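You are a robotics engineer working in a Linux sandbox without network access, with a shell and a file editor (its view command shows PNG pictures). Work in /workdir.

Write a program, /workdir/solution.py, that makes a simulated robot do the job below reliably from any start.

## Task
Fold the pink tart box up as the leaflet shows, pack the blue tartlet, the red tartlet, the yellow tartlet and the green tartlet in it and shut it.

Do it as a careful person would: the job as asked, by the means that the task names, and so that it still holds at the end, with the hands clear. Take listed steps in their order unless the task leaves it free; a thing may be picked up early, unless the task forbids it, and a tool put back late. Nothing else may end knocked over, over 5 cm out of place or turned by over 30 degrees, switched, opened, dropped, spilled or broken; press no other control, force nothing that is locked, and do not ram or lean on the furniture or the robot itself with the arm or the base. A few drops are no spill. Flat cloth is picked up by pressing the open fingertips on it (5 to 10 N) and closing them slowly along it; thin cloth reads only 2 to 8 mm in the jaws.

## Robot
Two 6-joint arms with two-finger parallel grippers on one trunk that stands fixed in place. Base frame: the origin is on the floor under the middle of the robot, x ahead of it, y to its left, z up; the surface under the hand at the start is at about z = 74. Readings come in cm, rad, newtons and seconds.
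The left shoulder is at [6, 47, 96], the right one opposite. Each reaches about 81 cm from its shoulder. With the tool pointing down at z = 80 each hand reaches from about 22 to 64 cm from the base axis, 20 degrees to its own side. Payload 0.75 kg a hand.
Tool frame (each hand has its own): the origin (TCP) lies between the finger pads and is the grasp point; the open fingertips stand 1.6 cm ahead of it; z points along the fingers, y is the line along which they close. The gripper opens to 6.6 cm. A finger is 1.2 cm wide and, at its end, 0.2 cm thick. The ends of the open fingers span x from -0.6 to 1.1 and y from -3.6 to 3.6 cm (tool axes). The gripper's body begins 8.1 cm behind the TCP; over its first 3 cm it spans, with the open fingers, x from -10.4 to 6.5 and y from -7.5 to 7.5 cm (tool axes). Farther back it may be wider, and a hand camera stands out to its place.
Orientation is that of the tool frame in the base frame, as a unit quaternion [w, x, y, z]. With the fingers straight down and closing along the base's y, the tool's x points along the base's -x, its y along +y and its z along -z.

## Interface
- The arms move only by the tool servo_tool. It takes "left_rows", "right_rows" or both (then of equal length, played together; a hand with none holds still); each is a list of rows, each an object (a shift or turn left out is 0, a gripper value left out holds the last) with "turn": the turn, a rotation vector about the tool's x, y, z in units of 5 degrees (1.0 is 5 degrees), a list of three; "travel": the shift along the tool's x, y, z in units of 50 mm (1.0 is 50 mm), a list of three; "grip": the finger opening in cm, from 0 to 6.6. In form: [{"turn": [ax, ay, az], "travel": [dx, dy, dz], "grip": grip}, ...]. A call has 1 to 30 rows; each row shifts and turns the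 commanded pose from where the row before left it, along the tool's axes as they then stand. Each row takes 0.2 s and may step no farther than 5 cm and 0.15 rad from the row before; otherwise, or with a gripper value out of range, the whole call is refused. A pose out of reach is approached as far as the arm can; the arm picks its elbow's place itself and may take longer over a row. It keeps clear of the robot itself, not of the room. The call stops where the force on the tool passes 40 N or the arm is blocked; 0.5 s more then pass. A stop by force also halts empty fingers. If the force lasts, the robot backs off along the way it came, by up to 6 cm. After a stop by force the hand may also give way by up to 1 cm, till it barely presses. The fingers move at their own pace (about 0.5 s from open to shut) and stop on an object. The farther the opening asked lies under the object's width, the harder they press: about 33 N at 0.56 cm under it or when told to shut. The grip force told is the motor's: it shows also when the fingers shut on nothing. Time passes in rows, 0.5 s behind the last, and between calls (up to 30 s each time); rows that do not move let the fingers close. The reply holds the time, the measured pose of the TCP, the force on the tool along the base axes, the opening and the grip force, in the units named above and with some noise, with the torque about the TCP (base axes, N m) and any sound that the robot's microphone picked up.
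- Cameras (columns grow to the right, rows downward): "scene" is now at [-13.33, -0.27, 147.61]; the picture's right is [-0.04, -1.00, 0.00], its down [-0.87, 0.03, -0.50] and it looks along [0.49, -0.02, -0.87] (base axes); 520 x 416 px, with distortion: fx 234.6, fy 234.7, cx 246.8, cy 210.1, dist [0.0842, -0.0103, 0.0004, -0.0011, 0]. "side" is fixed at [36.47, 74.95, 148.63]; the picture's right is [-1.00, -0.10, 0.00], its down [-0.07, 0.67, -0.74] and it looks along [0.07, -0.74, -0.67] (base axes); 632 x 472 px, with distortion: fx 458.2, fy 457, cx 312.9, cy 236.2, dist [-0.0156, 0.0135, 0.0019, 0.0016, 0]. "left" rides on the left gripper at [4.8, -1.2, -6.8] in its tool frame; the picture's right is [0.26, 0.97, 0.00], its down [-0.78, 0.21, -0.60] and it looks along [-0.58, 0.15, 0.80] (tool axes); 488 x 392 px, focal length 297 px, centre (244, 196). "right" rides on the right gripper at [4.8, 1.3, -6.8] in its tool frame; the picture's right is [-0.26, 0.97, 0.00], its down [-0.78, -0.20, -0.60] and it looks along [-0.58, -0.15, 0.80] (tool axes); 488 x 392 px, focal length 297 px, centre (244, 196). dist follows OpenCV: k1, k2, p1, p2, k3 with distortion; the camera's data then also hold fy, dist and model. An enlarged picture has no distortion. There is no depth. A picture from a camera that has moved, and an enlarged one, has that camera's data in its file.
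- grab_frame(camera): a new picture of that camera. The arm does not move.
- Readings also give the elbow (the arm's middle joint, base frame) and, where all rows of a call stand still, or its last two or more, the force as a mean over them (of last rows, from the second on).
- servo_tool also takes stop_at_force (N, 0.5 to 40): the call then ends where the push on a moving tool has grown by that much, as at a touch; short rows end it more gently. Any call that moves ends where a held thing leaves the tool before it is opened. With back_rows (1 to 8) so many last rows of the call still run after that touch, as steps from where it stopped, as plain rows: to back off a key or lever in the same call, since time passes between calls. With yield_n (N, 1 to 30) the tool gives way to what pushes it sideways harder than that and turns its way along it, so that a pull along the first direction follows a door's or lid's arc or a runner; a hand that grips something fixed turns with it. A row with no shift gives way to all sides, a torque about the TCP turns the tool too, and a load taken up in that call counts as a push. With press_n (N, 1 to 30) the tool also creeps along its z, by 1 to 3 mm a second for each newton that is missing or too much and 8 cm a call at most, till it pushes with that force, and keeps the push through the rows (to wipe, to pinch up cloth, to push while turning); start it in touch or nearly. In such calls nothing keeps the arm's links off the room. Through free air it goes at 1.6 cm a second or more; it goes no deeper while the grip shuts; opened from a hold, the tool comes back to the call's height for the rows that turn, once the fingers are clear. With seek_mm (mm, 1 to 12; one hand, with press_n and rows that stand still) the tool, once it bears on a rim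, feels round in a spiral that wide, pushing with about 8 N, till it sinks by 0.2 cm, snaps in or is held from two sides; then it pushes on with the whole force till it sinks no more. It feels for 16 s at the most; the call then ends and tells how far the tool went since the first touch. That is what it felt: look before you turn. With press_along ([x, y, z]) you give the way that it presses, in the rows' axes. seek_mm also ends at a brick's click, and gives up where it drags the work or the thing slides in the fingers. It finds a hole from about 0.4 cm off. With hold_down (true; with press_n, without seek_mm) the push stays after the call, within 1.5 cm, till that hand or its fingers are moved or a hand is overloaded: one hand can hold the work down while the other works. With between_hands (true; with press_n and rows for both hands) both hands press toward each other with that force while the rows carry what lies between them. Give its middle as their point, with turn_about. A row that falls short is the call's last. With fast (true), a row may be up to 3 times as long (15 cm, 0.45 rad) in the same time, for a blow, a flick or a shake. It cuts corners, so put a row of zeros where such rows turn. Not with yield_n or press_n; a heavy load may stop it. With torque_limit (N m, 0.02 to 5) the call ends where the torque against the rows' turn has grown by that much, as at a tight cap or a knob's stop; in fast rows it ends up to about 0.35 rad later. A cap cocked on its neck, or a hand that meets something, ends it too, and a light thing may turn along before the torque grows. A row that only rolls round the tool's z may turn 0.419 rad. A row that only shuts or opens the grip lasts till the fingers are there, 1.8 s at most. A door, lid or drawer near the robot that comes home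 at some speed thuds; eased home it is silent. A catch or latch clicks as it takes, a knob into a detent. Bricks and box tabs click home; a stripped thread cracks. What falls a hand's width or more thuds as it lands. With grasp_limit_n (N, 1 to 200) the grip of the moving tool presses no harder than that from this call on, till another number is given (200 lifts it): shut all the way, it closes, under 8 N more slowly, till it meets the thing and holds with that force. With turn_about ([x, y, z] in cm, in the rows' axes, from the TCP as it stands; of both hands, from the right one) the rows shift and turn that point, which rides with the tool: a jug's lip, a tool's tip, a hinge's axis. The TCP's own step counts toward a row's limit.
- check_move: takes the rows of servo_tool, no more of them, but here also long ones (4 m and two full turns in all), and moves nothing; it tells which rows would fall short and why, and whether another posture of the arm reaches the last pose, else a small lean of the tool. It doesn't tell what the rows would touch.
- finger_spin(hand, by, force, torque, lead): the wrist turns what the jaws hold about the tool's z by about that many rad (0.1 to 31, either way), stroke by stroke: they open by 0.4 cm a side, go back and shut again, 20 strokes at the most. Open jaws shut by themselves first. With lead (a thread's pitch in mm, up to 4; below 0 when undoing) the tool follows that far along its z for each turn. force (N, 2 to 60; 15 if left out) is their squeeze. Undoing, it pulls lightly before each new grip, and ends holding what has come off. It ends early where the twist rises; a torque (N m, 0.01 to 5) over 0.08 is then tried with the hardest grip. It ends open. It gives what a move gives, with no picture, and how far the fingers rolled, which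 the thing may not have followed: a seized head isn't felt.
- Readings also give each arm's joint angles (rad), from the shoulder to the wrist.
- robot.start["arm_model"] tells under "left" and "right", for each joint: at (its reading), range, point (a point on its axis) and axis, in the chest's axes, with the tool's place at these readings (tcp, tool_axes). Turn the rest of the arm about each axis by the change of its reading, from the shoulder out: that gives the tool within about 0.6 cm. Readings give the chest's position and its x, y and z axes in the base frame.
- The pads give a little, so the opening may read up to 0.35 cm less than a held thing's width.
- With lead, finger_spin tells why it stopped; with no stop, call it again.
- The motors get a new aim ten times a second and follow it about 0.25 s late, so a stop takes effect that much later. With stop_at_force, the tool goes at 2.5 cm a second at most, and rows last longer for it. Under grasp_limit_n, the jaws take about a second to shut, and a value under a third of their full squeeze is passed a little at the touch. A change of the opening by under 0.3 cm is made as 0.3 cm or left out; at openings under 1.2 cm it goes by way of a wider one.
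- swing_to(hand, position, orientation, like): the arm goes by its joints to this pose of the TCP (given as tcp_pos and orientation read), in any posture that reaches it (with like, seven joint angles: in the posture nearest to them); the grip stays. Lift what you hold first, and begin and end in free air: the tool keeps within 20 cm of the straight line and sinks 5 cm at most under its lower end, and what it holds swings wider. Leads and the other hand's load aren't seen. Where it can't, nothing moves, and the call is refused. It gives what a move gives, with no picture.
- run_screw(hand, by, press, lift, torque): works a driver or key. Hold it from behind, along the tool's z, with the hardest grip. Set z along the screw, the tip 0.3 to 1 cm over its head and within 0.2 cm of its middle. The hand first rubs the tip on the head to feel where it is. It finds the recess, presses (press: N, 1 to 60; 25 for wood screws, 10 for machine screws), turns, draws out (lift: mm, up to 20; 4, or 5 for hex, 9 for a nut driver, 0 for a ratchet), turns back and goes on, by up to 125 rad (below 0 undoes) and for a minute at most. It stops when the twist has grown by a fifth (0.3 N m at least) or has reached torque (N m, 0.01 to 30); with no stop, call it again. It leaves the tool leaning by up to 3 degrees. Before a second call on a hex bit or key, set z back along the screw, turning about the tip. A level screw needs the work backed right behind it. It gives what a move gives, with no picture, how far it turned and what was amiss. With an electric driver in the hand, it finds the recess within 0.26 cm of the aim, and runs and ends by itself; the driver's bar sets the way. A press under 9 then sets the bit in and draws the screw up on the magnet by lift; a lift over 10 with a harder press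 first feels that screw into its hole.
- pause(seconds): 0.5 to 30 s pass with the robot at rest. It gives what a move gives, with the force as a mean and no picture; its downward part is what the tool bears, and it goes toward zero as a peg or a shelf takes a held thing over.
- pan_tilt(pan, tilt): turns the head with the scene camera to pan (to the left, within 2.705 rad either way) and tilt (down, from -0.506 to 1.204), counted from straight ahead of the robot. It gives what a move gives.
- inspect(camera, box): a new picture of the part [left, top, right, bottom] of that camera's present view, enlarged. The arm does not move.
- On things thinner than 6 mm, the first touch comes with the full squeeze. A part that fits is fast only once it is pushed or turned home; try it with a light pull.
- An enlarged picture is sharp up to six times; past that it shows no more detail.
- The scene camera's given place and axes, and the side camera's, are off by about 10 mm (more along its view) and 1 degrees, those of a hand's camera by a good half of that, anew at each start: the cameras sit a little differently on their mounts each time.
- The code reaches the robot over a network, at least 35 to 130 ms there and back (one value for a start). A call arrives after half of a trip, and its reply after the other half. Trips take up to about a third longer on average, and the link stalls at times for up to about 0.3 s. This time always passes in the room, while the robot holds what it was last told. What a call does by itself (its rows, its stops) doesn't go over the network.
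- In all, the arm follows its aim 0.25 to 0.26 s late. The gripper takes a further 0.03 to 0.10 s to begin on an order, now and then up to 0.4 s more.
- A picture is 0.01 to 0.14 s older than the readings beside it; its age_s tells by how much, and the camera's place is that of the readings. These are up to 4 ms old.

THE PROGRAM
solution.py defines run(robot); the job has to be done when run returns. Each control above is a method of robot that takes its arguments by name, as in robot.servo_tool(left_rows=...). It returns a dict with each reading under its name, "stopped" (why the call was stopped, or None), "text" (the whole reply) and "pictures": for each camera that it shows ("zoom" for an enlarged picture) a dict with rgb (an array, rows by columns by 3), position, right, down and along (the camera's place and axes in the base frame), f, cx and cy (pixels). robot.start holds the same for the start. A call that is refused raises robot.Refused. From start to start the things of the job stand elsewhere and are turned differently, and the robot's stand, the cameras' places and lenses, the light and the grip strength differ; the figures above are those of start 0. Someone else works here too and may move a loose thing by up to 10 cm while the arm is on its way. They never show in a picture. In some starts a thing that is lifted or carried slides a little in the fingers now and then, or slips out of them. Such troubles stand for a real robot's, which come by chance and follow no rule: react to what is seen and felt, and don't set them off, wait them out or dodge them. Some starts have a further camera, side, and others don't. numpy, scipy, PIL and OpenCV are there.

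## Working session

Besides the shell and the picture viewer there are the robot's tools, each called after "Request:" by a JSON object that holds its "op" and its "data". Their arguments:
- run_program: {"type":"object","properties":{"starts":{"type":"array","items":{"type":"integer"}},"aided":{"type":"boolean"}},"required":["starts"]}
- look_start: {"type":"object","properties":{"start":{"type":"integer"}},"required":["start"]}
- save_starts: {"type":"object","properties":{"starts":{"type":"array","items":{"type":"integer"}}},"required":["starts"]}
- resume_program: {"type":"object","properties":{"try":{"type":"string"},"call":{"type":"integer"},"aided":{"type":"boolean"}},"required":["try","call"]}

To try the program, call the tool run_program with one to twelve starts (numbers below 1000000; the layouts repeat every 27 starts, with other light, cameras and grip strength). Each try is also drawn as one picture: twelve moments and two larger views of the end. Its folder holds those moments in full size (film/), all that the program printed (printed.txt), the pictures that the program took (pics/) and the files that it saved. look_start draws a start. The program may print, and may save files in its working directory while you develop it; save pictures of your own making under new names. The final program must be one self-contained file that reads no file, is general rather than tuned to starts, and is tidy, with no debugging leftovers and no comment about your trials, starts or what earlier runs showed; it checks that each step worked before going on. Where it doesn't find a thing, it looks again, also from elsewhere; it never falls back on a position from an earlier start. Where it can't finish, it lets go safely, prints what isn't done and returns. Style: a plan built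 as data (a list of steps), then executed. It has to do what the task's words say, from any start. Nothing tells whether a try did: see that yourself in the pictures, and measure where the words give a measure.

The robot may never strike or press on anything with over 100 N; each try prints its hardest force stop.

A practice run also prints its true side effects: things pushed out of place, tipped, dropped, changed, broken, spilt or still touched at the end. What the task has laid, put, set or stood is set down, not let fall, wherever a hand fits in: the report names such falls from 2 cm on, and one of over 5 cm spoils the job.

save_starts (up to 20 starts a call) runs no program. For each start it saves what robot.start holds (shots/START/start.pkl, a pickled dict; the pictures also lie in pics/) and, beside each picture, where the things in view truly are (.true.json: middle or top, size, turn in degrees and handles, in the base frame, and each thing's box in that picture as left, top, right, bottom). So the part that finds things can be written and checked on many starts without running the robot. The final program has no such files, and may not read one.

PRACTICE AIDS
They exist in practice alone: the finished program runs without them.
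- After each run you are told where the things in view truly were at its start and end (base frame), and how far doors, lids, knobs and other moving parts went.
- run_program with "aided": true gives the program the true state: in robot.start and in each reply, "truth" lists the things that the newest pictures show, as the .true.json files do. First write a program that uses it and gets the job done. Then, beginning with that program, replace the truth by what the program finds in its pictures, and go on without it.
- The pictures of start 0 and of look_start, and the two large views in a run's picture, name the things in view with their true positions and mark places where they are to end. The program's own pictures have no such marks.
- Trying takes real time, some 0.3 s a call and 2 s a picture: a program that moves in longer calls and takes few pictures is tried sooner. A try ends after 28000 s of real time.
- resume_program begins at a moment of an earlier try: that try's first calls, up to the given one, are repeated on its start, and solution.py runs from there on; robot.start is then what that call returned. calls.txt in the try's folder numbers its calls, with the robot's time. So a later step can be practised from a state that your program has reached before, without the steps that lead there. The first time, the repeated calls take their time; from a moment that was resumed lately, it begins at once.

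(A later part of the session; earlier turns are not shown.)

```bash
cd /workdir; cat fin/bench.py; cat fin/fold.py
```

```text
HALF_TIP = 0.45
STAND = (18.1, 86.6)
WORK_X, WORK_YAW = 39.8, 1.5
TABLE_VIEW = [(x, y, TABLE) for x in (22, 80) for y in (-62, 62)]
BOX_VIEW = [(x, y, 0) for x in (-15, 15) for y in (-21, 35)] + [(0, 8, 24)]

Hold = namedtuple("Hold", "role stances point")
Spot = namedtuple("Spot", "y skew room span least")


def stance(toward_x=0.0, toward_y=0.0, roll=0.0):
    """A tool that points down, rolled (0: closing along y), its wrist then leant toward y and toward x; in degrees."""
    a, b, c = np.radians([toward_x, toward_y, roll])
    return ry(a) @ rx(-b) @ rz(c) @ ry(np.pi)


def outreach(arm, point, lean, roll=0.0, swerve=0.0):
    """A tool that leans from straight down the way the arm reaches out to a point; in degrees."""
    way = point - arm.kin.shoulder
    return rz(np.arctan2(way[1], way[0]) + np.radians(swerve)) @ ry(np.radians(180 - lean)) @ rz(np.radians(roll))


def arc(out, angle):
    """The direction of a panel that lay along out and is raised by angle (degrees)."""
    return out * np.cos(np.radians(angle)) + UP * np.sin(np.radians(angle))


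def through(at, *keys, n=4):
    """The goals that at gives on the way from one tuple of its arguments to the next."""
    return [at(*v) for a, b in zip(keys, keys[1:]) for v in np.linspace(a, b, n + 1)[1:]]


def raised(goal, height):
    return Goal(shifted(goal.at, UP * height), goal.grip, tip=goal.tip)


def hand_balls(arm, q, grip):
    """Middles and radii of balls that enclose a hand and its forearm."""
    elbow, wrist, T = arm.kin.chain(q + arm.offset)
    balls = ([(0, y, -8.4, 2.2) for y in (-6, -3, 0, 3, 6)] + [(x, 0, -12.6, 3.1) for x in (-10.5, -7, -3.5)]
             + [(5, -1.2 * SIDE[arm.hand], -8, 1.9), (0, 0, -12, 4), (0, 0, -17, 4.2)]
             + [(0, s * (grip / 2 + y), z, r) for s in (-1, 1) for y, z, r in ((1.6, -5, 2.2), (0.8, -1.8, 1.4))])
    balls = np.array(balls, float)
    fore = wrist + np.linspace(0, 1, 7)[:, None] * (elbow - wrist)
    return np.r_[apply(T, balls[:, :3]), fore], np.r_[balls[:, 3], np.full(7, 4.2)]


class Bench:
    """What is known of the table, and moves given in the box's frame. The hands are named by the box's end that they work at."""

    def __init__(self, robot):
        self.rig = Rig(robot)
        self.arm, self.calibration = self.rig.arm, Calibration(self.rig)
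        self.box, self.leaflet = Box(WORK_X, 0, 0), None
        self.tartlets, self.fallen, self.missed = {}, set(), []
        self.holding, self.overbent = None, {}

    @property
    def locked(self):
        """Whether the inner wall's tabs have been heard to click into their slots."""
        return "click" in self.rig.heard

    @property
    def B(self):
        return self.box.frame

    @property
    def sense(self):
        """1 where the lid lies to the left, else -1."""
        return np.sign(np.cos(self.box.place[2]))

    @property
    def front(self):
        return "right" if self.sense > 0 else "left"

    @property
    def back(self):
        return "left" if self.sense > 0 else "right"

    def holds(self, hand):
        return self.holding is not None and getattr(self, self.holding.role) == hand

    def look(self, *unsure):
        """Finds the box anew. Each of unsure is a tuple of hinges that may stand at any angle."""
        picture = self.rig.scene_picture(apply(self.B, BOX_VIEW))
        box, votes = fit_box(picture, self.box, {})
        if votes[0].sum() < 3 * votes[1].sum():
            found = search_box(self.rig.scene_picture(TABLE_VIEW), self.box, self.box.place[2] + np.radians(np.arange(-40, 41, 4)))
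            if np.linalg.norm(found.place[:2] - box.place[:2]) > 3:
                picture = self.rig.scene_picture(apply(found.frame, BOX_VIEW))
            box = max(fit_box(picture, box, {}), fit_box(picture, found, {}), key=lambda fit: merit(fit[1]))[0]
        for names in unsure:
            box = scan_hinges(picture, box, names)
        box, votes = fit_box(picture, box, {name: 3 for name in HINGES if box.angle[name]}, 0.5, (6, 3))
        if merit(votes) < 20:
            raise Failed("the box cannot be made out")
        self.box = box
        return picture

    def expect(self, angles):
        self.box = self.box.bent(angles)

    def goal(self, R, point, grip=0.0, finger=None, push=(0, 0, 0), corner=-UP):
        """The tool turned as R with a fingertip's corner at point; finger and corner are the ways in which they lie."""
        y = 0.0 if finger is None else np.sign(R[:, 1] @ finger) * grip / 2
        tip, mirror = np.array([HALF_TIP * np.clip(R[:, 0] @ corner * 5, -1, 1), y, TIP]), np.diag([1, self.sense, 1])
        return Goal(self.B @ frame(R @ mirror, point - R @ tip), grip, self.B[:3, :3] @ push, mirror @ tip)

    def off_leaflet(self, points):
        """How far points keep off the propped-up leaflet and the space behind it."""
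        if self.leaflet is None:
            return np.full(len(points), 99.0)
        x, y, z = apply(inv(self.leaflet), points).T
        return np.max([0.5 * z - 0.87 * x, np.abs(y) - 20.5, z - 30], 0)

    def leeway(self, hand, goals):
        """How well a path keeps off joint limits, the table, the leaflet, the robot's stand and the other hand; 1 or more is good."""
        arm, other = self.arm[hand], self.arm["left" if hand == "right" else "right"]
        there, size = hand_balls(other, other.aim, other.grip)
        worst, joints, walls = [], [arm.solve(goal.at) for goal in goals], 4 * (self.box.angle["near side"] > 45)
        if any(q is None for q in joints) or np.ptp(joints, axis=0).max() > 4.5:
            return np.full(8, -9.0)
        for goal, q in zip(goals, joints):
            here, radii = hand_balls(arm, q, goal.grip)
            inside = np.abs(apply(inv(self.B), here[:11])[:, :2]).max(1) < 8.2 + radii[:11] / 2
            worst.append([(q[4] - 0.1) / 0.25, (q[2] - 0.4) / 0.45, (3.0 - abs(q[3])) / 0.2, (3.0 - abs(q[5])) / 0.15,
                          (np.linalg.norm(here[:, None] - there, axis=2) - radii[:, None] - size).min() / 1.5,
                          (here[:11, 2] - walls * inside - radii[:11] - TABLE).min() / 2.5,
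                          (np.maximum(here[:, 0] - STAND[0], here[:, 2] - STAND[1]) - radii).min() / 0.5,
                          (self.off_leaflet(here) - radii).min() + 0.5])
        return np.min(worst, 0)

    def choose(self, hand, path, options, enough=1.0):
        """The first of some options whose path has enough leeway, else the one with the most."""
        scores = [min(self.leeway(hand, path(option)).min(), enough) for option in options]
        if max(scores) < -0.3:
            raise Failed(f"the {hand} hand has no room")
        return options[int(np.argmax(scores))]

    def run(self, hand, goals, speed=2.0, **options):
        self.rig.run([{hand: goal} for goal in goals], speed, **options)

    def rise(self, *hands, height=14.0):
        """Goes straight up as far as a tool can keep its turn, and the rest of the way by the shoulder."""
        straight, swung = {}, {}
        for hand in hands:
            arm, T = self.arm[hand], self.arm[hand].goal()
            q = arm.aim
            while T[2, 3] < TABLE + height - 0.25:
                higher = arm.solve(shifted(T, UP * 0.5))
                if higher is None or np.abs(higher - q).max() > 0.15:
                    swing = (TABLE + height - T[2, 3]) / np.linalg.norm((T[:3, 3] - arm.kin.shoulder)[:2])
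                    swung[hand] = Goal(q - np.eye(6)[1] * swing)
                    break
                q, T = higher, shifted(T, UP * 0.5)
                straight[hand] = Goal(T)
        if straight or swung:
            self.rig.run([stage for stage in (straight, swung) if stage], 3.0)

    def travel(self, hand, goal):
        """Goes by the joints to a goal in free air, by way of a point nearer its own side where the other hand is in the way."""
        arm = self.arm[hand]
        inner = min(arm.goal(), goal.at, key=lambda T: T[1, 3] * SIDE[hand])

        def room(goals):
            ends = [arm.aim] + [arm.solve(goal.at) for goal in goals]
            if any(q is None for q in ends):
                return -9
            way = np.concatenate([np.linspace(a, b, 14) for a, b in zip(ends, ends[1:])])
            return min(self.leeway(hand, [Goal(arm.kin.fk(q + arm.offset), OPEN) for q in way])[4:].min(), 2.0)
        vias = [[Goal(shifted(inner, (dx, dy * SIDE[hand], dz)), goal.grip)]
                for dx, dy, dz in ((0, 7, 0), (0, 12, 3), (-5, 10, 3), (5, 10, 3))]
        self.run(hand, max([[goal]] + [via + [goal] for via in vias], key=room), 3.5, joints=True)

    def park(self, *hands):
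        """Takes hands up and aside, out of the head camera's view of the table."""
        if any(map(self.holds, hands)):
            self.holding = None
        ends = {hand: frame(stance(-10, 10 * SIDE[hand], -45 * SIDE[hand]), [32, 42 * SIDE[hand], TABLE + 24]) for hand in hands}
        away = [hand for hand in hands if np.abs(ends[hand] - self.arm[hand].goal()).max() > 2]
        self.rise(*away, height=24.0 if self.box.angle["back wall"] > 25 else 14.0)
        for hand in sorted(away, key=lambda hand: -self.arm[hand].goal()[1, 3] * SIDE[hand]):
            self.travel(hand, Goal(ends[hand]))

    def let_go(self):
        """Frees whatever the hands pinch or press, opens them wide so that nothing hangs on a finger, and parks them."""
        def open_by(gap):
            self.rig.run([{hand: Goal(grip=min(arm.width + gap, OPEN)) for hand, arm in self.arm.items()}], rows=5, grasp_limit_n=200)

        def ease_off():
            self.rig.run([{hand: Goal(arm.aim - np.eye(6)[1] * 0.025) for hand, arm in self.arm.items()}], rows=3)
        self.holding = None
        for move in [partial(open_by, 1.5), ease_off, partial(open_by, OPEN)] + [partial(self.park, *SIDE)] * 3:
            with suppress(Failed, self.rig.robot.Refused):
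                move()

    def hover(self, hand, goal, gap=1.0, height=12.0, settle=True):
        """Comes down from above to rest a gap over a goal."""
        self.travel(hand, raised(goal, max(TABLE + height - goal.at[2, 3], gap)))
        self.run(hand, [raised(goal, gap)])
        if settle:
            self.rig.settle(hand)

    def plant(self, hand, goal, force):
        self.run(hand, [goal, Goal(push=-UP * force)], rows=3)

    def bear(self, hand, reading):
        """Presses harder till the hand's force reading has come up to a value."""
        arm = self.arm[hand]
        for _ in range(4):
            missing = reading - np.linalg.norm(arm.force)
            if missing > 1.2:
                self.run(hand, [Goal(push=arm.push - UP * min(missing / 1.7, 5))] * 4)

    def insist(self, hand, goal, normal):
        """Changes the push along a normal until the fingertip rests at its goal."""
        arm, n = self.arm[hand], self.B[:3, :3] @ normal
        for _ in range(4):
            self.rig.wait(1.5)
            miss = (apply(goal.at, goal.tip) - apply(arm.pose(), goal.tip)) @ n
            give = ((arm.kin.jacobian(arm.q)[:3].T @ n) ** 2 / arm.STIFF).sum() / 100
            if abs(miss) > 0.08:
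                self.run(hand, [Goal(push=arm.push + n * np.clip(miss / give, -3, 3))], rows=2)

    def wanted(self, spot):
        """The box as it should lie at a spot: square to the robot, and nearer to it where the leaflet leaves too little room."""
        yaw = np.radians(90 - (90 - WORK_YAW) * self.sense)
        for x in np.arange(WORK_X, spot.least, -0.25):
            box = self.box.moved([x, (spot.y - spot.skew * (WORK_X - x)) * self.sense, yaw])
            if self.off_leaflet(apply(box.frame, [(spot.room, y, 0) for y in np.linspace(*spot.span, 15)])).min() > 0:
                break
        return box

    def astray(self, spot):
        """How far the box lies from a spot, and by how many degrees it is turned."""
        miss = self.wanted(spot).place - self.box.place
        return np.hypot(miss[0], miss[1] / 1.5), abs(np.degrees(wrap(miss[2])))

    def way_to(self, spot, n=12):
        """The box on its way from where it lies to a spot."""
        miss = self.wanted(spot).place - self.box.place
        return [self.box.moved(self.box.place + np.r_[miss[:2], wrap(miss[2])] * t) for t in np.linspace(0, 1, n + 1)]

    def drag(self, spot):
        """Drags the box to a spot and squares it, one fingertip on its base and one on its lid, a stretch at a time."""
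        def places(point):
            return np.array([apply(box.frame, [*point, CARD]) for box in self.way_to(spot)])

        def stretch(hand, point):
            return np.abs(np.linalg.norm((places(point) - self.arm[hand].kin.shoulder)[:, :2], axis=1) - 44).max()

        def track(hand, option):
            point, lean, roll = option
            turns = [outreach(self.arm[hand], p, lean, roll) for p in places(point)]
            return [Goal(frame(R, p - R @ [0, 0, TIP] + UP * HALF_TIP * abs(R[2, 0])), 0.0) for R, p in zip(turns, places(point))]
        self.park(*SIDE)
        self.look()
        flat, options = self.box.angle["far side"] < 20, {}
        points = {self.front: product((0, 5, -5), [-4.5]) if flat else [(0, 1)],
                  self.back: product((0, 5, -5) if flat else [0], (22, 18))}
        for hand in points:
            ways = product(sorted(points[hand], key=partial(stretch, hand)), (10, 20, 0, 30, -10), (0, 90, -90))
            options[hand] = self.choose(hand, partial(track, hand), list(ways))
            self.hover(hand, track(hand, options[hand])[0])
        before = self.box.place
        self.look()
        if np.abs(self.box.place - before).max() > 1.5:
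            raise Failed("the box has been moved")
        for _ in range(7):
            tracks, stages = {hand: track(hand, option) for hand, option in options.items()}, []
            n = int(120 / max(10, *(np.linalg.norm(goals[-1].at[:3, 3] - goals[0].at[:3, 3]) for goals in tracks.values()))) + 1
            for hand, goals in tracks.items():
                pull = goals[-1].at[:3, 3] - goals[0].at[:3, 3]
                push, rest = 3 * pull / max(np.linalg.norm(pull), 1.0) - UP * 7, [Goal(push=-UP * 7)] * 3
                dragging = [Goal(goal.at, 0.0, push) for goal in goals[:n]]
                stages.append([raised(goals[0], 1), goals[0], goals[0]] + rest + dragging + rest + [raised(goals[n - 1], 1)])
            self.rig.run([dict(zip(options, stage)) for stage in zip(*stages)], 0.6)
            self.box = self.way_to(spot)[n - 1]
            self.look()
            if np.all(np.less(self.astray(spot), (0.7, 1.5))):
                break
        self.park(*SIDE)

    def slide(self, hand, spot):
        """Slides the box to a spot by the hand that holds it down."""
        arm, way = self.arm[hand], np.r_[self.wanted(spot).place[:2] - self.box.place[:2], 0]
        light = Goal(push=-UP * 7)
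        self.run(hand, [light, Goal(shifted(arm.goal(), way), push=unit(way) * 3 - UP * 7), light, Goal(push=arm.push)], 0.5, rows=3)
        self.box = self.box.moved(self.box.place + way)
        self.look()

    def hold(self, hold, spot, tolerance):
        """Sees to it that the box lies at a spot, with a hand holding it down."""
        hand = getattr(self, hold.role)

        def at(how):
            return self.goal(stance(*how), [*hold.point, CARD])

        def on_point():
            return np.linalg.norm(apply(inv(self.B) @ self.arm[hand].pose(), [0, 0, TIP])[:2] - hold.point) < 1.6
        self.look()
        if np.any(np.greater(self.astray(spot), (10, tolerance))):
            self.drag(spot)
        if self.holding != hold or not on_point():
            self.park(*SIDE)
            self.look()
            goal = at(self.choose(hand, lambda how: [at(how)], hold.stances))
            self.hover(hand, goal)
            self.look()
            if not on_point():
                raise Failed("the box has been moved")
            self.plant(hand, goal, 14)
            self.holding = hold
            self.look()
        if self.astray(spot)[0] > 0.8:
            self.slide(hand, spot)
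SET = 0.66


def leaning(end):
    """Stances with the wrist leant toward an end of the box, the fingers closing along x."""
    return [(0, end * lean, end * roll) for roll in (90, -90) for lean in (12, 20, 5, 25, 0, 30)]


def prying(bench, how, hinge, out, width, angle, short=0.0, down=0.0, squeeze=0.0):
    """The hand astride a flat panel, rocked by an angle over its inner fingertip; the outer one is short of the edge by so much."""
    R, grip = rot(np.cross(out, UP) * np.radians(angle - 3)) @ stance(*how), min(width + 1.5, OPEN)
    goal = bench.goal(R, hinge + out * (width + short - grip) + UP * MID, grip, -out, -UP * down)
    goal.grip -= squeeze
    return goal


def pry(bench, name, hand, how, hinge, angle=31):
    """Lifts a flat panel's edge: slides one fingertip up to it, bears on the other behind the hinge, and rocks the hand
    with a growing pinch."""
    arm, out, width = bench.arm[hand], PANELS[name].out, PANELS[name].width
    at, far = partial(prying, bench, how, hinge, out, width), out[0] > 0

    def rocked(a, down):
        """At a far edge the pinch makes the arm yield toward its own side, which the aim makes up for."""
        goal = at(a, -0.25, down, 3)
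        goal.at = shifted(goal.at, -Y * SIDE[hand] * far * (0.35 + a / 60))
        return goal
    for hardest in (7.5, 10, 8.5):
        bench.hover(hand, at(0, 0.5))
        bench.run(hand, [at(0, 0.5), at(0, 0.5, 3), at(0, -0.25, 3), at(0, -0.25, 6)], rows=3)
        down = np.clip(20 - np.linalg.norm(arm.force) / 2, 4, 15 if far else 10.5)
        bench.run(hand, [at(0, -0.25, down)], rows=3)
        for pinch, angles in ((3.5, [0] * 6 + [*np.linspace(0.5, 4, 8)]), (5.5, np.linspace(5, 11, 5)),
                              (hardest, np.linspace(13, angle, 10))):
            bench.run(hand, [rocked(a, down) for a in angles], grasp_limit_n=pinch)
        bench.rig.wait(5)
        held, eased = arm.width > width - 1.0, min(arm.width + 0.1, OPEN)
        bench.run(hand, [Goal(grip=eased, push=arm.push / 2), Goal(grip=eased, push=-UP), at(angle, 0.5, 1)], rows=3)
        bench.run(hand, [at(2, 0.5)], rows=3, grasp_limit_n=200)
        if held:
            return
        bench.rise(hand)
        bench.look((name,))
        if bench.box.angle[name] > 20:
            return bench.hover(hand, at(2, 0.5), 0.0)
    raise Failed(f"the {name}'s edge could not be lifted")


def sweeping(bench, how, hinge, out, width, angle, force=0.0):
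    """The outer fingertip behind a panel that is raised by an angle."""
    along, normal = arc(out, angle), arc(out, angle + 90)
    if angle < 90:
        point = hinge + along * (width - min((90 - angle) / 45, 1)) - UP * 1.3 + out * MID
    else:
        point = hinge + along * (width - 1.3) - normal * MID
    point[2] = max(point[2], 0.25)
    return bench.goal(stance(*how), point, width + 0.7, out, normal * force * min(angle / 90, 1))


def overbend(bench, name, rest):
    """The angle at which a panel has to be held for it to come to rest at another; a crease keeps the share SET of a bend."""
    now = bench.box.angle[name]
    again = name in bench.overbent and now > 45
    bench.overbent[name] = min(bench.overbent[name] + (rest - now) / SET if again else rest / SET + 18, 172)
    return bench.overbent[name]


def crease(bench, name, role, stances, places, rest, force):
    """Pries a flat panel up, takes it round its hinge, and holds it overbent till the crease has set."""
    hand, panel, now = getattr(bench, role), PANELS[name], bench.box.angle[name]
    out, width, angle = panel.out, panel.width, overbend(bench, name, rest)

    def clear(how, hinge):
        return bench.goal(stance(*how), hinge + arc(out, min(rest, 90)) * (width - 0.5) + out * 1.5, width + 0.7, out)

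    def path(option):
        rock, *pose = option
        goals = [prying(bench, *pose, out, width, a) for a in np.linspace(0, rock, 4)]
        goals += [sweeping(bench, *pose, out, width, a) for a in (45, 90, 120, angle)]
        return goals + [clear(*pose), raised(clear(*pose), 3), raised(goals[0], 10)]
    hinges = [panel.root + np.abs(np.cross(out, UP)) * along for along in places]
    rock, how, hinge = bench.choose(hand, path, [(rock, how, hinge) for rock in (32, 27) for hinge in hinges for how in stances], 0.5)
    at = partial(sweeping, bench, how, hinge, out, width, force=force)
    if now < 25:
        pry(bench, name, hand, how, hinge, rock)
        bench.expect({name: max(bench.box.angle[name], 13)})
        bench.look()
    else:
        bench.hover(hand, prying(bench, how, hinge, out, width, 2, 0.5) if now < 60 else at(now - 30), 0.0)
    bench.run(hand, [at(max(now - 30, 15))], 0.5)
    bench.run(hand, [at(a) for a in np.r_[np.arange(max(21, now - 25), 90, 7.0), np.linspace(90, angle, 9)]])
    bench.insist(hand, at(angle), arc(out, angle + 90))
    bench.expect({name: rest})
    bench.run(hand, [at(a, force=0) for a in np.linspace(angle, rest + 10, 5)] + [clear(how, hinge)])
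    bench.rise(hand)


def tuck(bench, way, end, rest):
    """Turns an ear in with the outer finger, then pinches it against its side till the crease has set."""
    hand, name, e, outward = getattr(bench, end), f"{way} {end} ear", ENDS[end], WAYS[way] * X
    root, now, angle = outward * 8.16 + [0, e * 7.82, 1.8], bench.box.angle[name], min(overbend(bench, name, rest), 160)

    def along(a):
        return e * Y * np.cos(np.radians(a)) - outward * np.sin(np.radians(a))

    def turn(how, a, gap=0.0):
        point = root + along(a) * 4.3 - along(a + 90) * (MID + gap)
        return bench.goal(stance(*how), point, min(OPEN, 3.0 - min(a, 0) / 12), outward, along(a + 90) * max(a, 0) / 90, -e * Y)

    def pinch(how, a, gap=0.0):
        point = root + along(a) * 4.3 - along(a + 90) * (MID + gap)
        grip = min(OPEN, (root - point) @ outward + MID + max(135 - a, 0) / 25)
        return bench.goal(stance(*how), point, grip, -outward, corner=-e * Y)
    how = bench.choose(hand, lambda how: [turn(how, -45, 1.6), turn(how, 95), pinch(how, 28, 1.2), pinch(how, 90), pinch(how, angle)],
                       [(0, e * lean, e * 90) for lean in (24, 20)])
    turn, pinch = partial(turn, how), partial(pinch, how)
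    if now < 45:
        bench.hover(hand, turn(-45, 1.6), 0.0, settle=False)
        bench.run(hand, [turn(-30, 1.0), turn(-15, 0.4)] + [turn(a) for a in range(0, 101, 10)], 0.9)
        bench.rig.wait(3)
        bench.run(hand, [turn(80), turn(60), turn(40), turn(35, 0.5)])
        bench.rise(hand, height=9.5)
    bench.hover(hand, pinch(28, 1.2), 0.0, 9.5 if now < 45 else 12.0)
    bench.run(hand, [pinch(a) for a in np.linspace(45, angle, 15)])
    bench.rig.wait(9)
    bench.expect({name: rest})
    bench.run(hand, [pinch(a) for a in np.linspace(angle, 90, 5)] + [pinch(85, 1.0)])
    bench.rise(hand)


def inner_wall(wall, bend, reach):
    """A point of the inner wall, with the front wall raised by one angle and the inner wall bent from it by another."""
    top = wall + np.interp(bend, [0, 110, 180], [0, 18, 75])
    return np.array([0, -8.16, MID]) + arc(-Y, wall) * 5.7 + arc(-Y, top) * 0.67 + arc(-Y, wall + bend) * reach


def raise_front(bench):
    """Takes the inner wall by its faces, stands the front wall up by it, and holds it till the crease has set."""
    hand, panel = bench.front, PANELS["inner wall"]
    how = bench.choose(hand, lambda how: [prying(bench, how, panel.root, -Y, panel.width, a) for a in (0, 16, 31)],
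                       [(x, 0, 0) for x in (0, -10, 10)])

    def lift(wall, bend, lap, grip):
        point = inner_wall(wall, bend, panel.width - min((90 - wall - bend) / 45, 1)) - UP * lap - Y * MID
        point[2] = max(point[2], 0.25)
        return bench.goal(stance(*how), point, grip, -Y)

    def carry(wall, bend, grip, force):
        return bench.goal(stance(how[0], wall + bend - 90, how[2]), inner_wall(wall, bend, 2.9), grip, push=Y * force)
    if bench.box.angle["front wall"] + bench.box.angle["inner wall"] < 25:
        pry(bench, "inner wall", hand, how, panel.root)
    else:
        bench.hover(hand, prying(bench, how, panel.root, -Y, panel.width, 2, 0.5), 0.0)
    bench.run(hand, [lift(0, 15, 1.3, 6.0)], 0.5)
    bench.run(hand, through(lift, (0, 15, 1.3, 6.0), (0, 35, 1.3, 5.0), (3, 60, 1.6, 3.5), (10, 80, 2.4, 1.6), n=5), 0.6)
    bench.run(hand, [carry(10, 80, 0, 1)], rows=4)
    bench.run(hand, through(carry, (10, 80, 0, 1), (50, 42, 0, 2), (86, 10, 0, 2), n=7))
    bench.rig.wait(8)
    bench.expect({"front wall": 49, "inner wall": 28})
    bench.run(hand, through(carry, (86, 10, 0, 2), (55, 22, 0, 0), (55, 22, 3, 0)))
    bench.run(hand, [Goal(bench.arm[hand].goal() @ frame(p=[0, 0, -4.5]))])
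    bench.rise(hand, height=16.0)


def roll_over(bench):
    """Curls the inner wall over the ears with one finger while the other backs the front wall, and pinches it."""
    hand, x, now = bench.front, 3.5, bench.box.angle

    def at(wall, bend, lean, slack):
        normal = arc(-Y, wall + bend + 90)
        point = inner_wall(wall, bend, 3.7) - normal * (MID + 0.2 * (wall + bend < 150)) + X * x
        grip = min(OPEN, max(point[1] + 8.16 + MID, 0.95) / np.cos(np.radians(lean)) + slack)
        return bench.goal(stance(0, -lean, 0), point, grip, Y, normal * min(bend, 100, 200 - bend) / 40)

    def backing(wall):
        return bench.goal(stance(0, -50, 0), [x, -8.16, MID] + arc(-Y, wall) * 4.5 - arc(-Y, wall + 90) * MID, OPEN, -Y, Y * wall / 45)
    if now["wall top"] + now["inner wall"] < 55:
        keys = [(28, 10, 35, 4), (51, 12, 35, 4), (72, 28, 35, 4), (86, 48, 35, 3), (90, 85, 32, 0.8), (90, 125, 24, 0.6)]
        path, above = [at(*keys[0])] + through(at, *keys[:4]) + through(at, *keys[3:], n=6), UP * 6 - Y
    else:
        keys = [(90, 80, 35, 0.1), (90, 125, 24, 0.2)]
        path, above = through(backing, [now["front wall"] - 8], [88], n=8) + [at(*keys[0])] + through(at, *keys, n=7), UP * 4 - Y * 5
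    bench.choose(hand, lambda _: path[::3], [None])
    bench.hover(hand, Goal(shifted(path[0].at, bench.B[:3, :3] @ above), path[0].grip), 0.0, 15.0, settle=False)
    bench.run(hand, [Goal(path[0].at)])
    bench.run(hand, path[1:], 0.8)
    bench.expect({"front wall": 90, "wall top": 59, "inner wall": 121})
    bench.park(bench.back)
    bench.run(hand, through(at, keys[-1], (90, 150, 8, 0.6), (90, 165, 0, 0.3)), rows=2)
    bench.run(hand, [bench.goal(stance(), [x, -7.82, 2.3], 0, push=-UP * 5)], rows=10)


def pressing(bench, how, y, up=0.0):
    """The shut fingers' ends on the wall top, their lower corner at y."""
    return bench.goal(stance(*how), [-5.5, y, 6.1 + up])


def press_top(bench, how, y):
    """Presses on the wall top while the pinch is eased, till the tabs click.
    Gives the side to which the fingers slid off, if they did."""
    hand, pincher = bench.back, bench.front
    bench.run(hand, [pressing(bench, how, y, 1.0)])
    bench.rig.settle(hand)
    bench.plant(hand, pressing(bench, how, y), 8)
    bench.run(pincher, [Goal(grip=0)], rows=3, grasp_limit_n=6)
    for reading, grip in ((20, 0), (25, 0), (30, 0), (32, 0), (32, 0.95), (33, 0.95), (33, 1.25), (33, 0)):
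        tip = apply(inv(bench.B) @ bench.arm[hand].pose(), [0, 0, TIP])
        if bench.locked:
            break
        if tip[2] < 5.4:
            return np.sign(tip[1] + 7.8)
        bench.bear(hand, reading)
        bench.run(pincher, [Goal(grip=grip)])
        bench.rig.wait(4)
    return 0


def lock_front(bench):
    """Rolls the inner wall over, and presses its top down till the tabs are heard to click into their slots."""
    hand, pincher = bench.back, bench.front
    roll_over(bench)
    bench.look()
    y = (apply(inv(bench.B) @ bench.arm[pincher].pose(), [0, 0, TIP])[1] - 7.75) / 2 + 0.35

    def away(how):
        return Goal(shifted(pressing(bench, how, y, 5).at, bench.B[:3, :3] @ [-3, 3, 0]), 0)
    how = bench.choose(hand, lambda how: [pressing(bench, how, y), pressing(bench, how, y, 1.5), away(how)],
                       [(-30, 15, -90), (-30, 20, -90), (-35, 20, -90)])
    bench.travel(hand, away(how))
    for _ in range(3):
        slid = press_top(bench, how, y)
        if not slid:
            break
        bench.run(hand, [Goal(), raised(Goal(bench.arm[hand].pose()), 3.5)], rows=3)
        y -= 0.35 * slid
    bench.run(pincher, [Goal(grip=2.6 if bench.locked else OPEN)] * 3)
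    bench.run(hand, [Goal(), pressing(bench, how, y, 1.5)], rows=3)
    bench.run(hand, [away(how)], 3.0)
    bench.run(pincher, [Goal(shifted(bench.arm[pincher].pose(), UP * 7))], grasp_limit_n=200)
    bench.park(hand)
    bench.park(pincher)
```

```bash
cd /workdir; grep -E "^1[45]|FAILED" runs/068_start379/log.txt | cut -c1-220; grep -n "FAILED" runs/068_start379/trace.txt | head; grep -E "^1[45]|FAILED" runs/068_start381/log.txt | cut -c1-220;  grep -n "FAILED" runs/068_start381/trace.txt | head -3; cat fin/rig.py
```

```text
14 #349 t741 ease the near wing  nw=100(99) 40.2,-2.0,361 
   FAILED the left arm does not reach [39. 29. 77.] @ leg:716<raise_back:1395<action:210
   FAILED the left arm does not reach [39. 29. 77.] @ leg:716<raise_back:1395<action:210
   FAILED the left arm does not reach [39. 29. 77.] @ leg:716<raise_back:1395<action:210
402:   FAILED the left arm does not reach [39. 29. 77.] @ leg:716<raise_back:1395<action:210
436:   FAILED the left arm does not reach [39. 29. 77.] @ leg:716<raise_back:1395<action:210
467:   FAILED the left arm does not reach [39. 29. 77.] @ leg:716<raise_back:1395<action:210
14 #312 t670 ease the near wing  nw=100(99) 39.6,-2.6,2 
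   FAILED a move was cut short: stopped in row 4 (left hand): the force on the tool passed its limit at 47 N (the readings are from after the stop); the commanded pose is now the measured one @ raise_back:1396<action:210
368:   FAILED a move was cut short: stopped in row 4 (left hand): the force on the tool passed its limit at 47 N (the readings are from after the stop); the commanded pose is now the measured one @ raise_back:1396<action:2100<carry_
TIP = 1.6
OPEN = 6.6


class Failed(Exception):
    """A step that cannot be carried out."""


def delta(x):
    return frame(rot(x[3:]), x[:3])


def blend(A, B, t):
    return frame(A[:3, :3] @ rot(rotvec(A[:3, :3].T @ B[:3, :3]) * t), A[:3, 3] + (B[:3, 3] - A[:3, 3]) * t)


def shifted(T, v):
    return frame(T[:3, :3], T[:3, 3] + v)


class Goal:
    """Where a hand is to be: a pose or joint angles, the finger opening, the force it exerts, and the tool's point that counts."""

    def __init__(self, at=None, grip=None, push=(0, 0, 0), tip=(0, 0, TIP)):
        self.at, self.grip, self.push, self.tip = at, grip, np.array(push, float), np.array(tip, float)


class Arm:
    """One arm: its aim, the slack of its joints, and the errors of its readings."""
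    SLACK = np.array([0.003, 0.019, 0.010, 0.004, 0.006, 0.003])
    SAG = np.array([0, -0.007, 0.001, 0, -0.003, 0])
    STIFF = np.array([43.0, 200.0, 210.0, 78.0, 37.0, 10.0])

    def __init__(self, hand, reply):
        self.hand, self.kin = hand, Kinematics(hand)
        self.offset = np.zeros(6)
        self.camera, self.mount = inv(read_pose(reply, hand)) @ camera_frame(reply["pictures"][hand]), np.eye(4)
        self.learnt = np.zeros((2, 6))
        self.grip = reply[hand + "_gripper_width"]
        self.read(reply)
        self.command = self.kin.fk(self.q)
        self.restart()

    def read(self, reply):
        joints = read_joints(reply, self.hand)
        fine = self.kin.ik(read_pose(reply, self.hand), joints)
        self.q = fine if fine is not None and np.abs(fine - joints).max() < 0.01 else joints
        self.force = np.array(reply[self.hand + "_wrist_force"], float)
        self.width = reply[self.hand + "_gripper_width"]

    def restart(self):
        self.aim, self.way, self.push = self.q.copy(), np.zeros(6), np.zeros(3)

    def point(self):
        return self.aim, self.grip, self.push

    def pose(self):
        return self.kin.fk(self.q + self.offset)

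    def goal(self):
        return self.kin.fk(self.aim + self.offset)

    def solve(self, T):
        """Joint angles that put the tool truly at T with the wrist bent downward, or None."""
        q = self.kin.ik(T)
        if q is None:
            return None
        q = q - self.offset
        return q if np.all(q > self.kin.LOW + [.05, .05, .3, .05, 1.93, .05]) and np.all(q < self.kin.HIGH - 0.05) else None

    def learn(self):
        """Corrects the slack of the joints that have come to rest in free air."""
        miss = self.aim - self.q
        for side, way in enumerate((-1, 1)):
            self.learnt[side] = np.clip(self.learnt[side] + np.where(self.way * way > 0.9, miss, 0), -0.018, 0.018)
        self.way = np.where(np.abs(miss) > 0.001, np.sign(miss), self.way)

    def lead(self, q, grip, push):
        """The joint command for an aim: led by the slack the way that each joint moves, and by its give under the push."""
        self.way = np.clip(self.way + 12 * (q - self.aim) / self.SLACK, -1, 1)
        self.aim, self.grip, self.push = q, grip, push
        slack = self.way * self.SLACK + (self.learnt[0] * (1 - self.way) + self.learnt[1] * (1 + self.way)) / 2
        return self.kin.fk(q + self.SAG + slack + self.kin.jacobian(q)[:3].T @ push / 100 / self.STIFF)

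    def parts(self, command):
        step = inv(self.command) @ command
        return int(max(np.linalg.norm(step[:3, 3]) / 4.8, np.linalg.norm(rotvec(step[:3, :3])) / 0.145)) + 1

    def rows(self, command, parts):
        rows, begin = [], self.command
        for i in range(1, parts + 1):
            pose = blend(begin, command, i / parts)
            step, self.command = inv(self.command) @ pose, pose
            rows.append({"travel": (step[:3, 3] / 5).tolist(), "turn": (np.degrees(rotvec(step[:3, :3])) / 5).tolist(),
                         "grip": float(np.clip(self.grip, 0, OPEN))})
        return rows


class Rig:
    """Both arms, moved in true poses of the base frame, and the cameras."""

    def __init__(self, robot):
        self.robot, self.heard = robot, ""
        self.arm = {hand: Arm(hand, robot.start) for hand in SIDE}
        self.scene, self.scene_mount = robot.start["pictures"]["scene"], np.eye(4)

    def listen(self, reply):
        self.heard += " ".join(line for line in reply["text"].split("\n") if line.startswith("heard"))
        return reply

    def take(self, reply):
        for arm in self.arm.values():
            arm.read(reply)
        return self.listen(reply)

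    def wait(self, seconds):
        self.take(self.robot.pause(seconds=seconds))

    def eye(self, picture):
        """The true frame of the camera that took a picture."""
        if "hand" not in picture:
            return picture["told"] @ self.scene_mount
        arm = self.arm[picture["hand"]]
        return arm.kin.fk(picture["q"] + arm.offset) @ arm.camera @ arm.mount

    def hand_picture(self, hand):
        arm = self.arm[hand]
        picture = dict(self.robot.grab_frame(camera=hand)["pictures"][hand], hand=hand)
        q = arm.kin.ik(camera_frame(picture) @ inv(arm.camera), arm.q)
        picture["q"] = q if q is not None and np.abs(q - arm.q).max() < 0.02 else arm.q
        return dict(picture, frame=self.eye(picture))

    def scene_picture(self, points):
        """An enlarged picture from the head that takes in some points."""
        uv = project(self.scene, inv(camera_frame(self.scene)), points)[0]
        size = np.array(self.scene["rgb"].shape[1::-1])
        half = np.minimum((np.ptp(uv, axis=0) * 1.06 / size).max(), 1) * size / 2
        middle = np.clip((uv.min(0) + uv.max(0)) / 2, half, size - half)
        part = np.r_[middle - half, middle + half].astype(int).tolist()
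        picture = dict(self.listen(self.robot.inspect(camera="scene", box=part))["pictures"]["zoom"])
        picture["told"] = camera_frame(picture)
        return dict(picture, frame=self.eye(picture))

    def turn_head(self, pan, tilt):
        self.take(self.robot.pan_tilt(pan=pan, tilt=tilt))
        self.scene = self.robot.grab_frame(camera="scene")["pictures"]["scene"]

    def regain(self, hand):
        """Makes the place where a hand has got to its commanded pose, so that this is known again."""
        now = self.take(self.robot.pause(seconds=0.5))
        with suppress(self.robot.Refused):
            self.take(self.robot.swing_to(hand=hand, position=now[hand + "_tcp_pos"], orientation=now[hand + "_orientation"],
                                          like=now[hand + "_joint angles"]))
        self.arm[hand].command = read_pose(now, hand)

    def play(self, paths, resumes=2, **options):
        """Runs one list of (joints, grip, push) for each hand, all of one length.
        Takes the move up again where it was only interrupted."""
        rows, due = {hand: [] for hand in paths}, []
        for k, points in enumerate(zip(*paths.values())):
            commands = {hand: self.arm[hand].lead(*point) for hand, point in zip(paths, points)}
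            parts = max(self.arm[hand].parts(command) for hand, command in commands.items())
            due += [k] * parts
            for hand, command in commands.items():
                rows[hand] += self.arm[hand].rows(command, parts)
        for i in range(0, len(due), 30):
            reply = self.take(self.robot.servo_tool(**{hand + "_rows": rows[hand][i:i + 30] for hand in rows}, **options))
            stop, short = reply["stopped"], re.search(r"out of reach.*", reply["text"])
            if stop:
                for arm in self.arm.values():
                    arm.command = arm.kin.fk(arm.q)
                slipped = re.search(r"row (\d+).*held thing left", stop)
                row = i + int(slipped[1]) - 1 if slipped else None
            elif short:
                for hand in paths:
                    self.regain(hand)
                row = min(i + 30, len(due)) - 1 if all(float(cm) < 1 for cm in re.findall(r"short by ([\d.]+) cm", short[0])) else None
            else:
                continue
            if row is None or not resumes:
                for hand in SIDE if stop else paths:
                    self.arm[hand].restart()
                raise Failed(f"a move was cut short: {stop or short[0]}")
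            rest = {hand: path[due[row]:] for hand, path in paths.items()}
            idle = {hand: [arm.point()] * (due[-1] + 1 - due[row]) for hand, arm in self.arm.items()}
            return self.play({**idle, **rest}, resumes - 1, **options)

    def run(self, stages, speed=2.0, joints=False, rows=1, **options):
        """Goes through stages {hand: goal}, on straight lines or by the joints, each in so many rows at least."""
        hands = [hand for hand in SIDE if any(hand in stage for stage in stages)]
        paths = {hand: [self.arm[hand].point()] for hand in hands}
        for stage in stages:
            n = rows
            while True:
                legs = {hand: self.leg(hand, paths[hand][-1], stage.get(hand), n, joints) for hand in hands}
                need = max(self.strain(hand, [paths[hand][-1]] + legs[hand], speed) for hand in hands)
                if need <= 1.001:
                    break
                n = max(n + 1, int(n * need))
                if n > 150:
                    raise Failed("a move passes a singular posture")
            for hand in hands:
                paths[hand] += legs[hand]
        self.play({hand: path[1:] for hand, path in paths.items()}, **options)

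    def leg(self, hand, begin, goal, n, joints):
        arm, (q, grip, push) = self.arm[hand], begin
        if goal is None:
            return [begin] * n
        target, end_grip = q if goal.at is None else goal.at, grip if goal.grip is None else goal.grip
        start, points = arm.kin.fk(q + arm.offset), []
        end = target if target.ndim == 1 else arm.solve(target) if joints else None
        for i in range(1, n + 1):
            q = begin[0] + (end - begin[0]) * i / n if end is not None else arm.solve(blend(start, target, i / n))
            if q is None:
                raise Failed(f"the {hand} arm does not reach {np.round(target[:3, 3])}")
            points.append((q, grip + (end_grip - grip) * i / n, push + (goal.push - push) * i / n))
        return points

    def strain(self, hand, path, speed):
        """The longest step of a path, as a share of what a row may do."""
        poses = [self.arm[hand].kin.fk(q) for q, _, _ in path]
        steps = [inv(a) @ b for a, b in zip(poses, poses[1:])]
        return max(max(np.linalg.norm(s[:3, 3]) for s in steps) / speed, max(np.linalg.norm(rotvec(s[:3, :3])) for s in steps) / 0.1,
                   np.abs(np.diff([q for q, _, _ in path], axis=0)).max() / 0.2)

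    def settle(self, hand):
        """Works off what is left between aim and reading, for a hand in free air."""
        arm = self.arm[hand]
        for within in (0.2, 0.25, 0.3, 0.38):
            if np.linalg.norm(arm.pose()[:3, 3] - arm.goal()[:3, 3]) < within:
                return
            arm.learn()
            self.play({hand: [arm.point()]})
```

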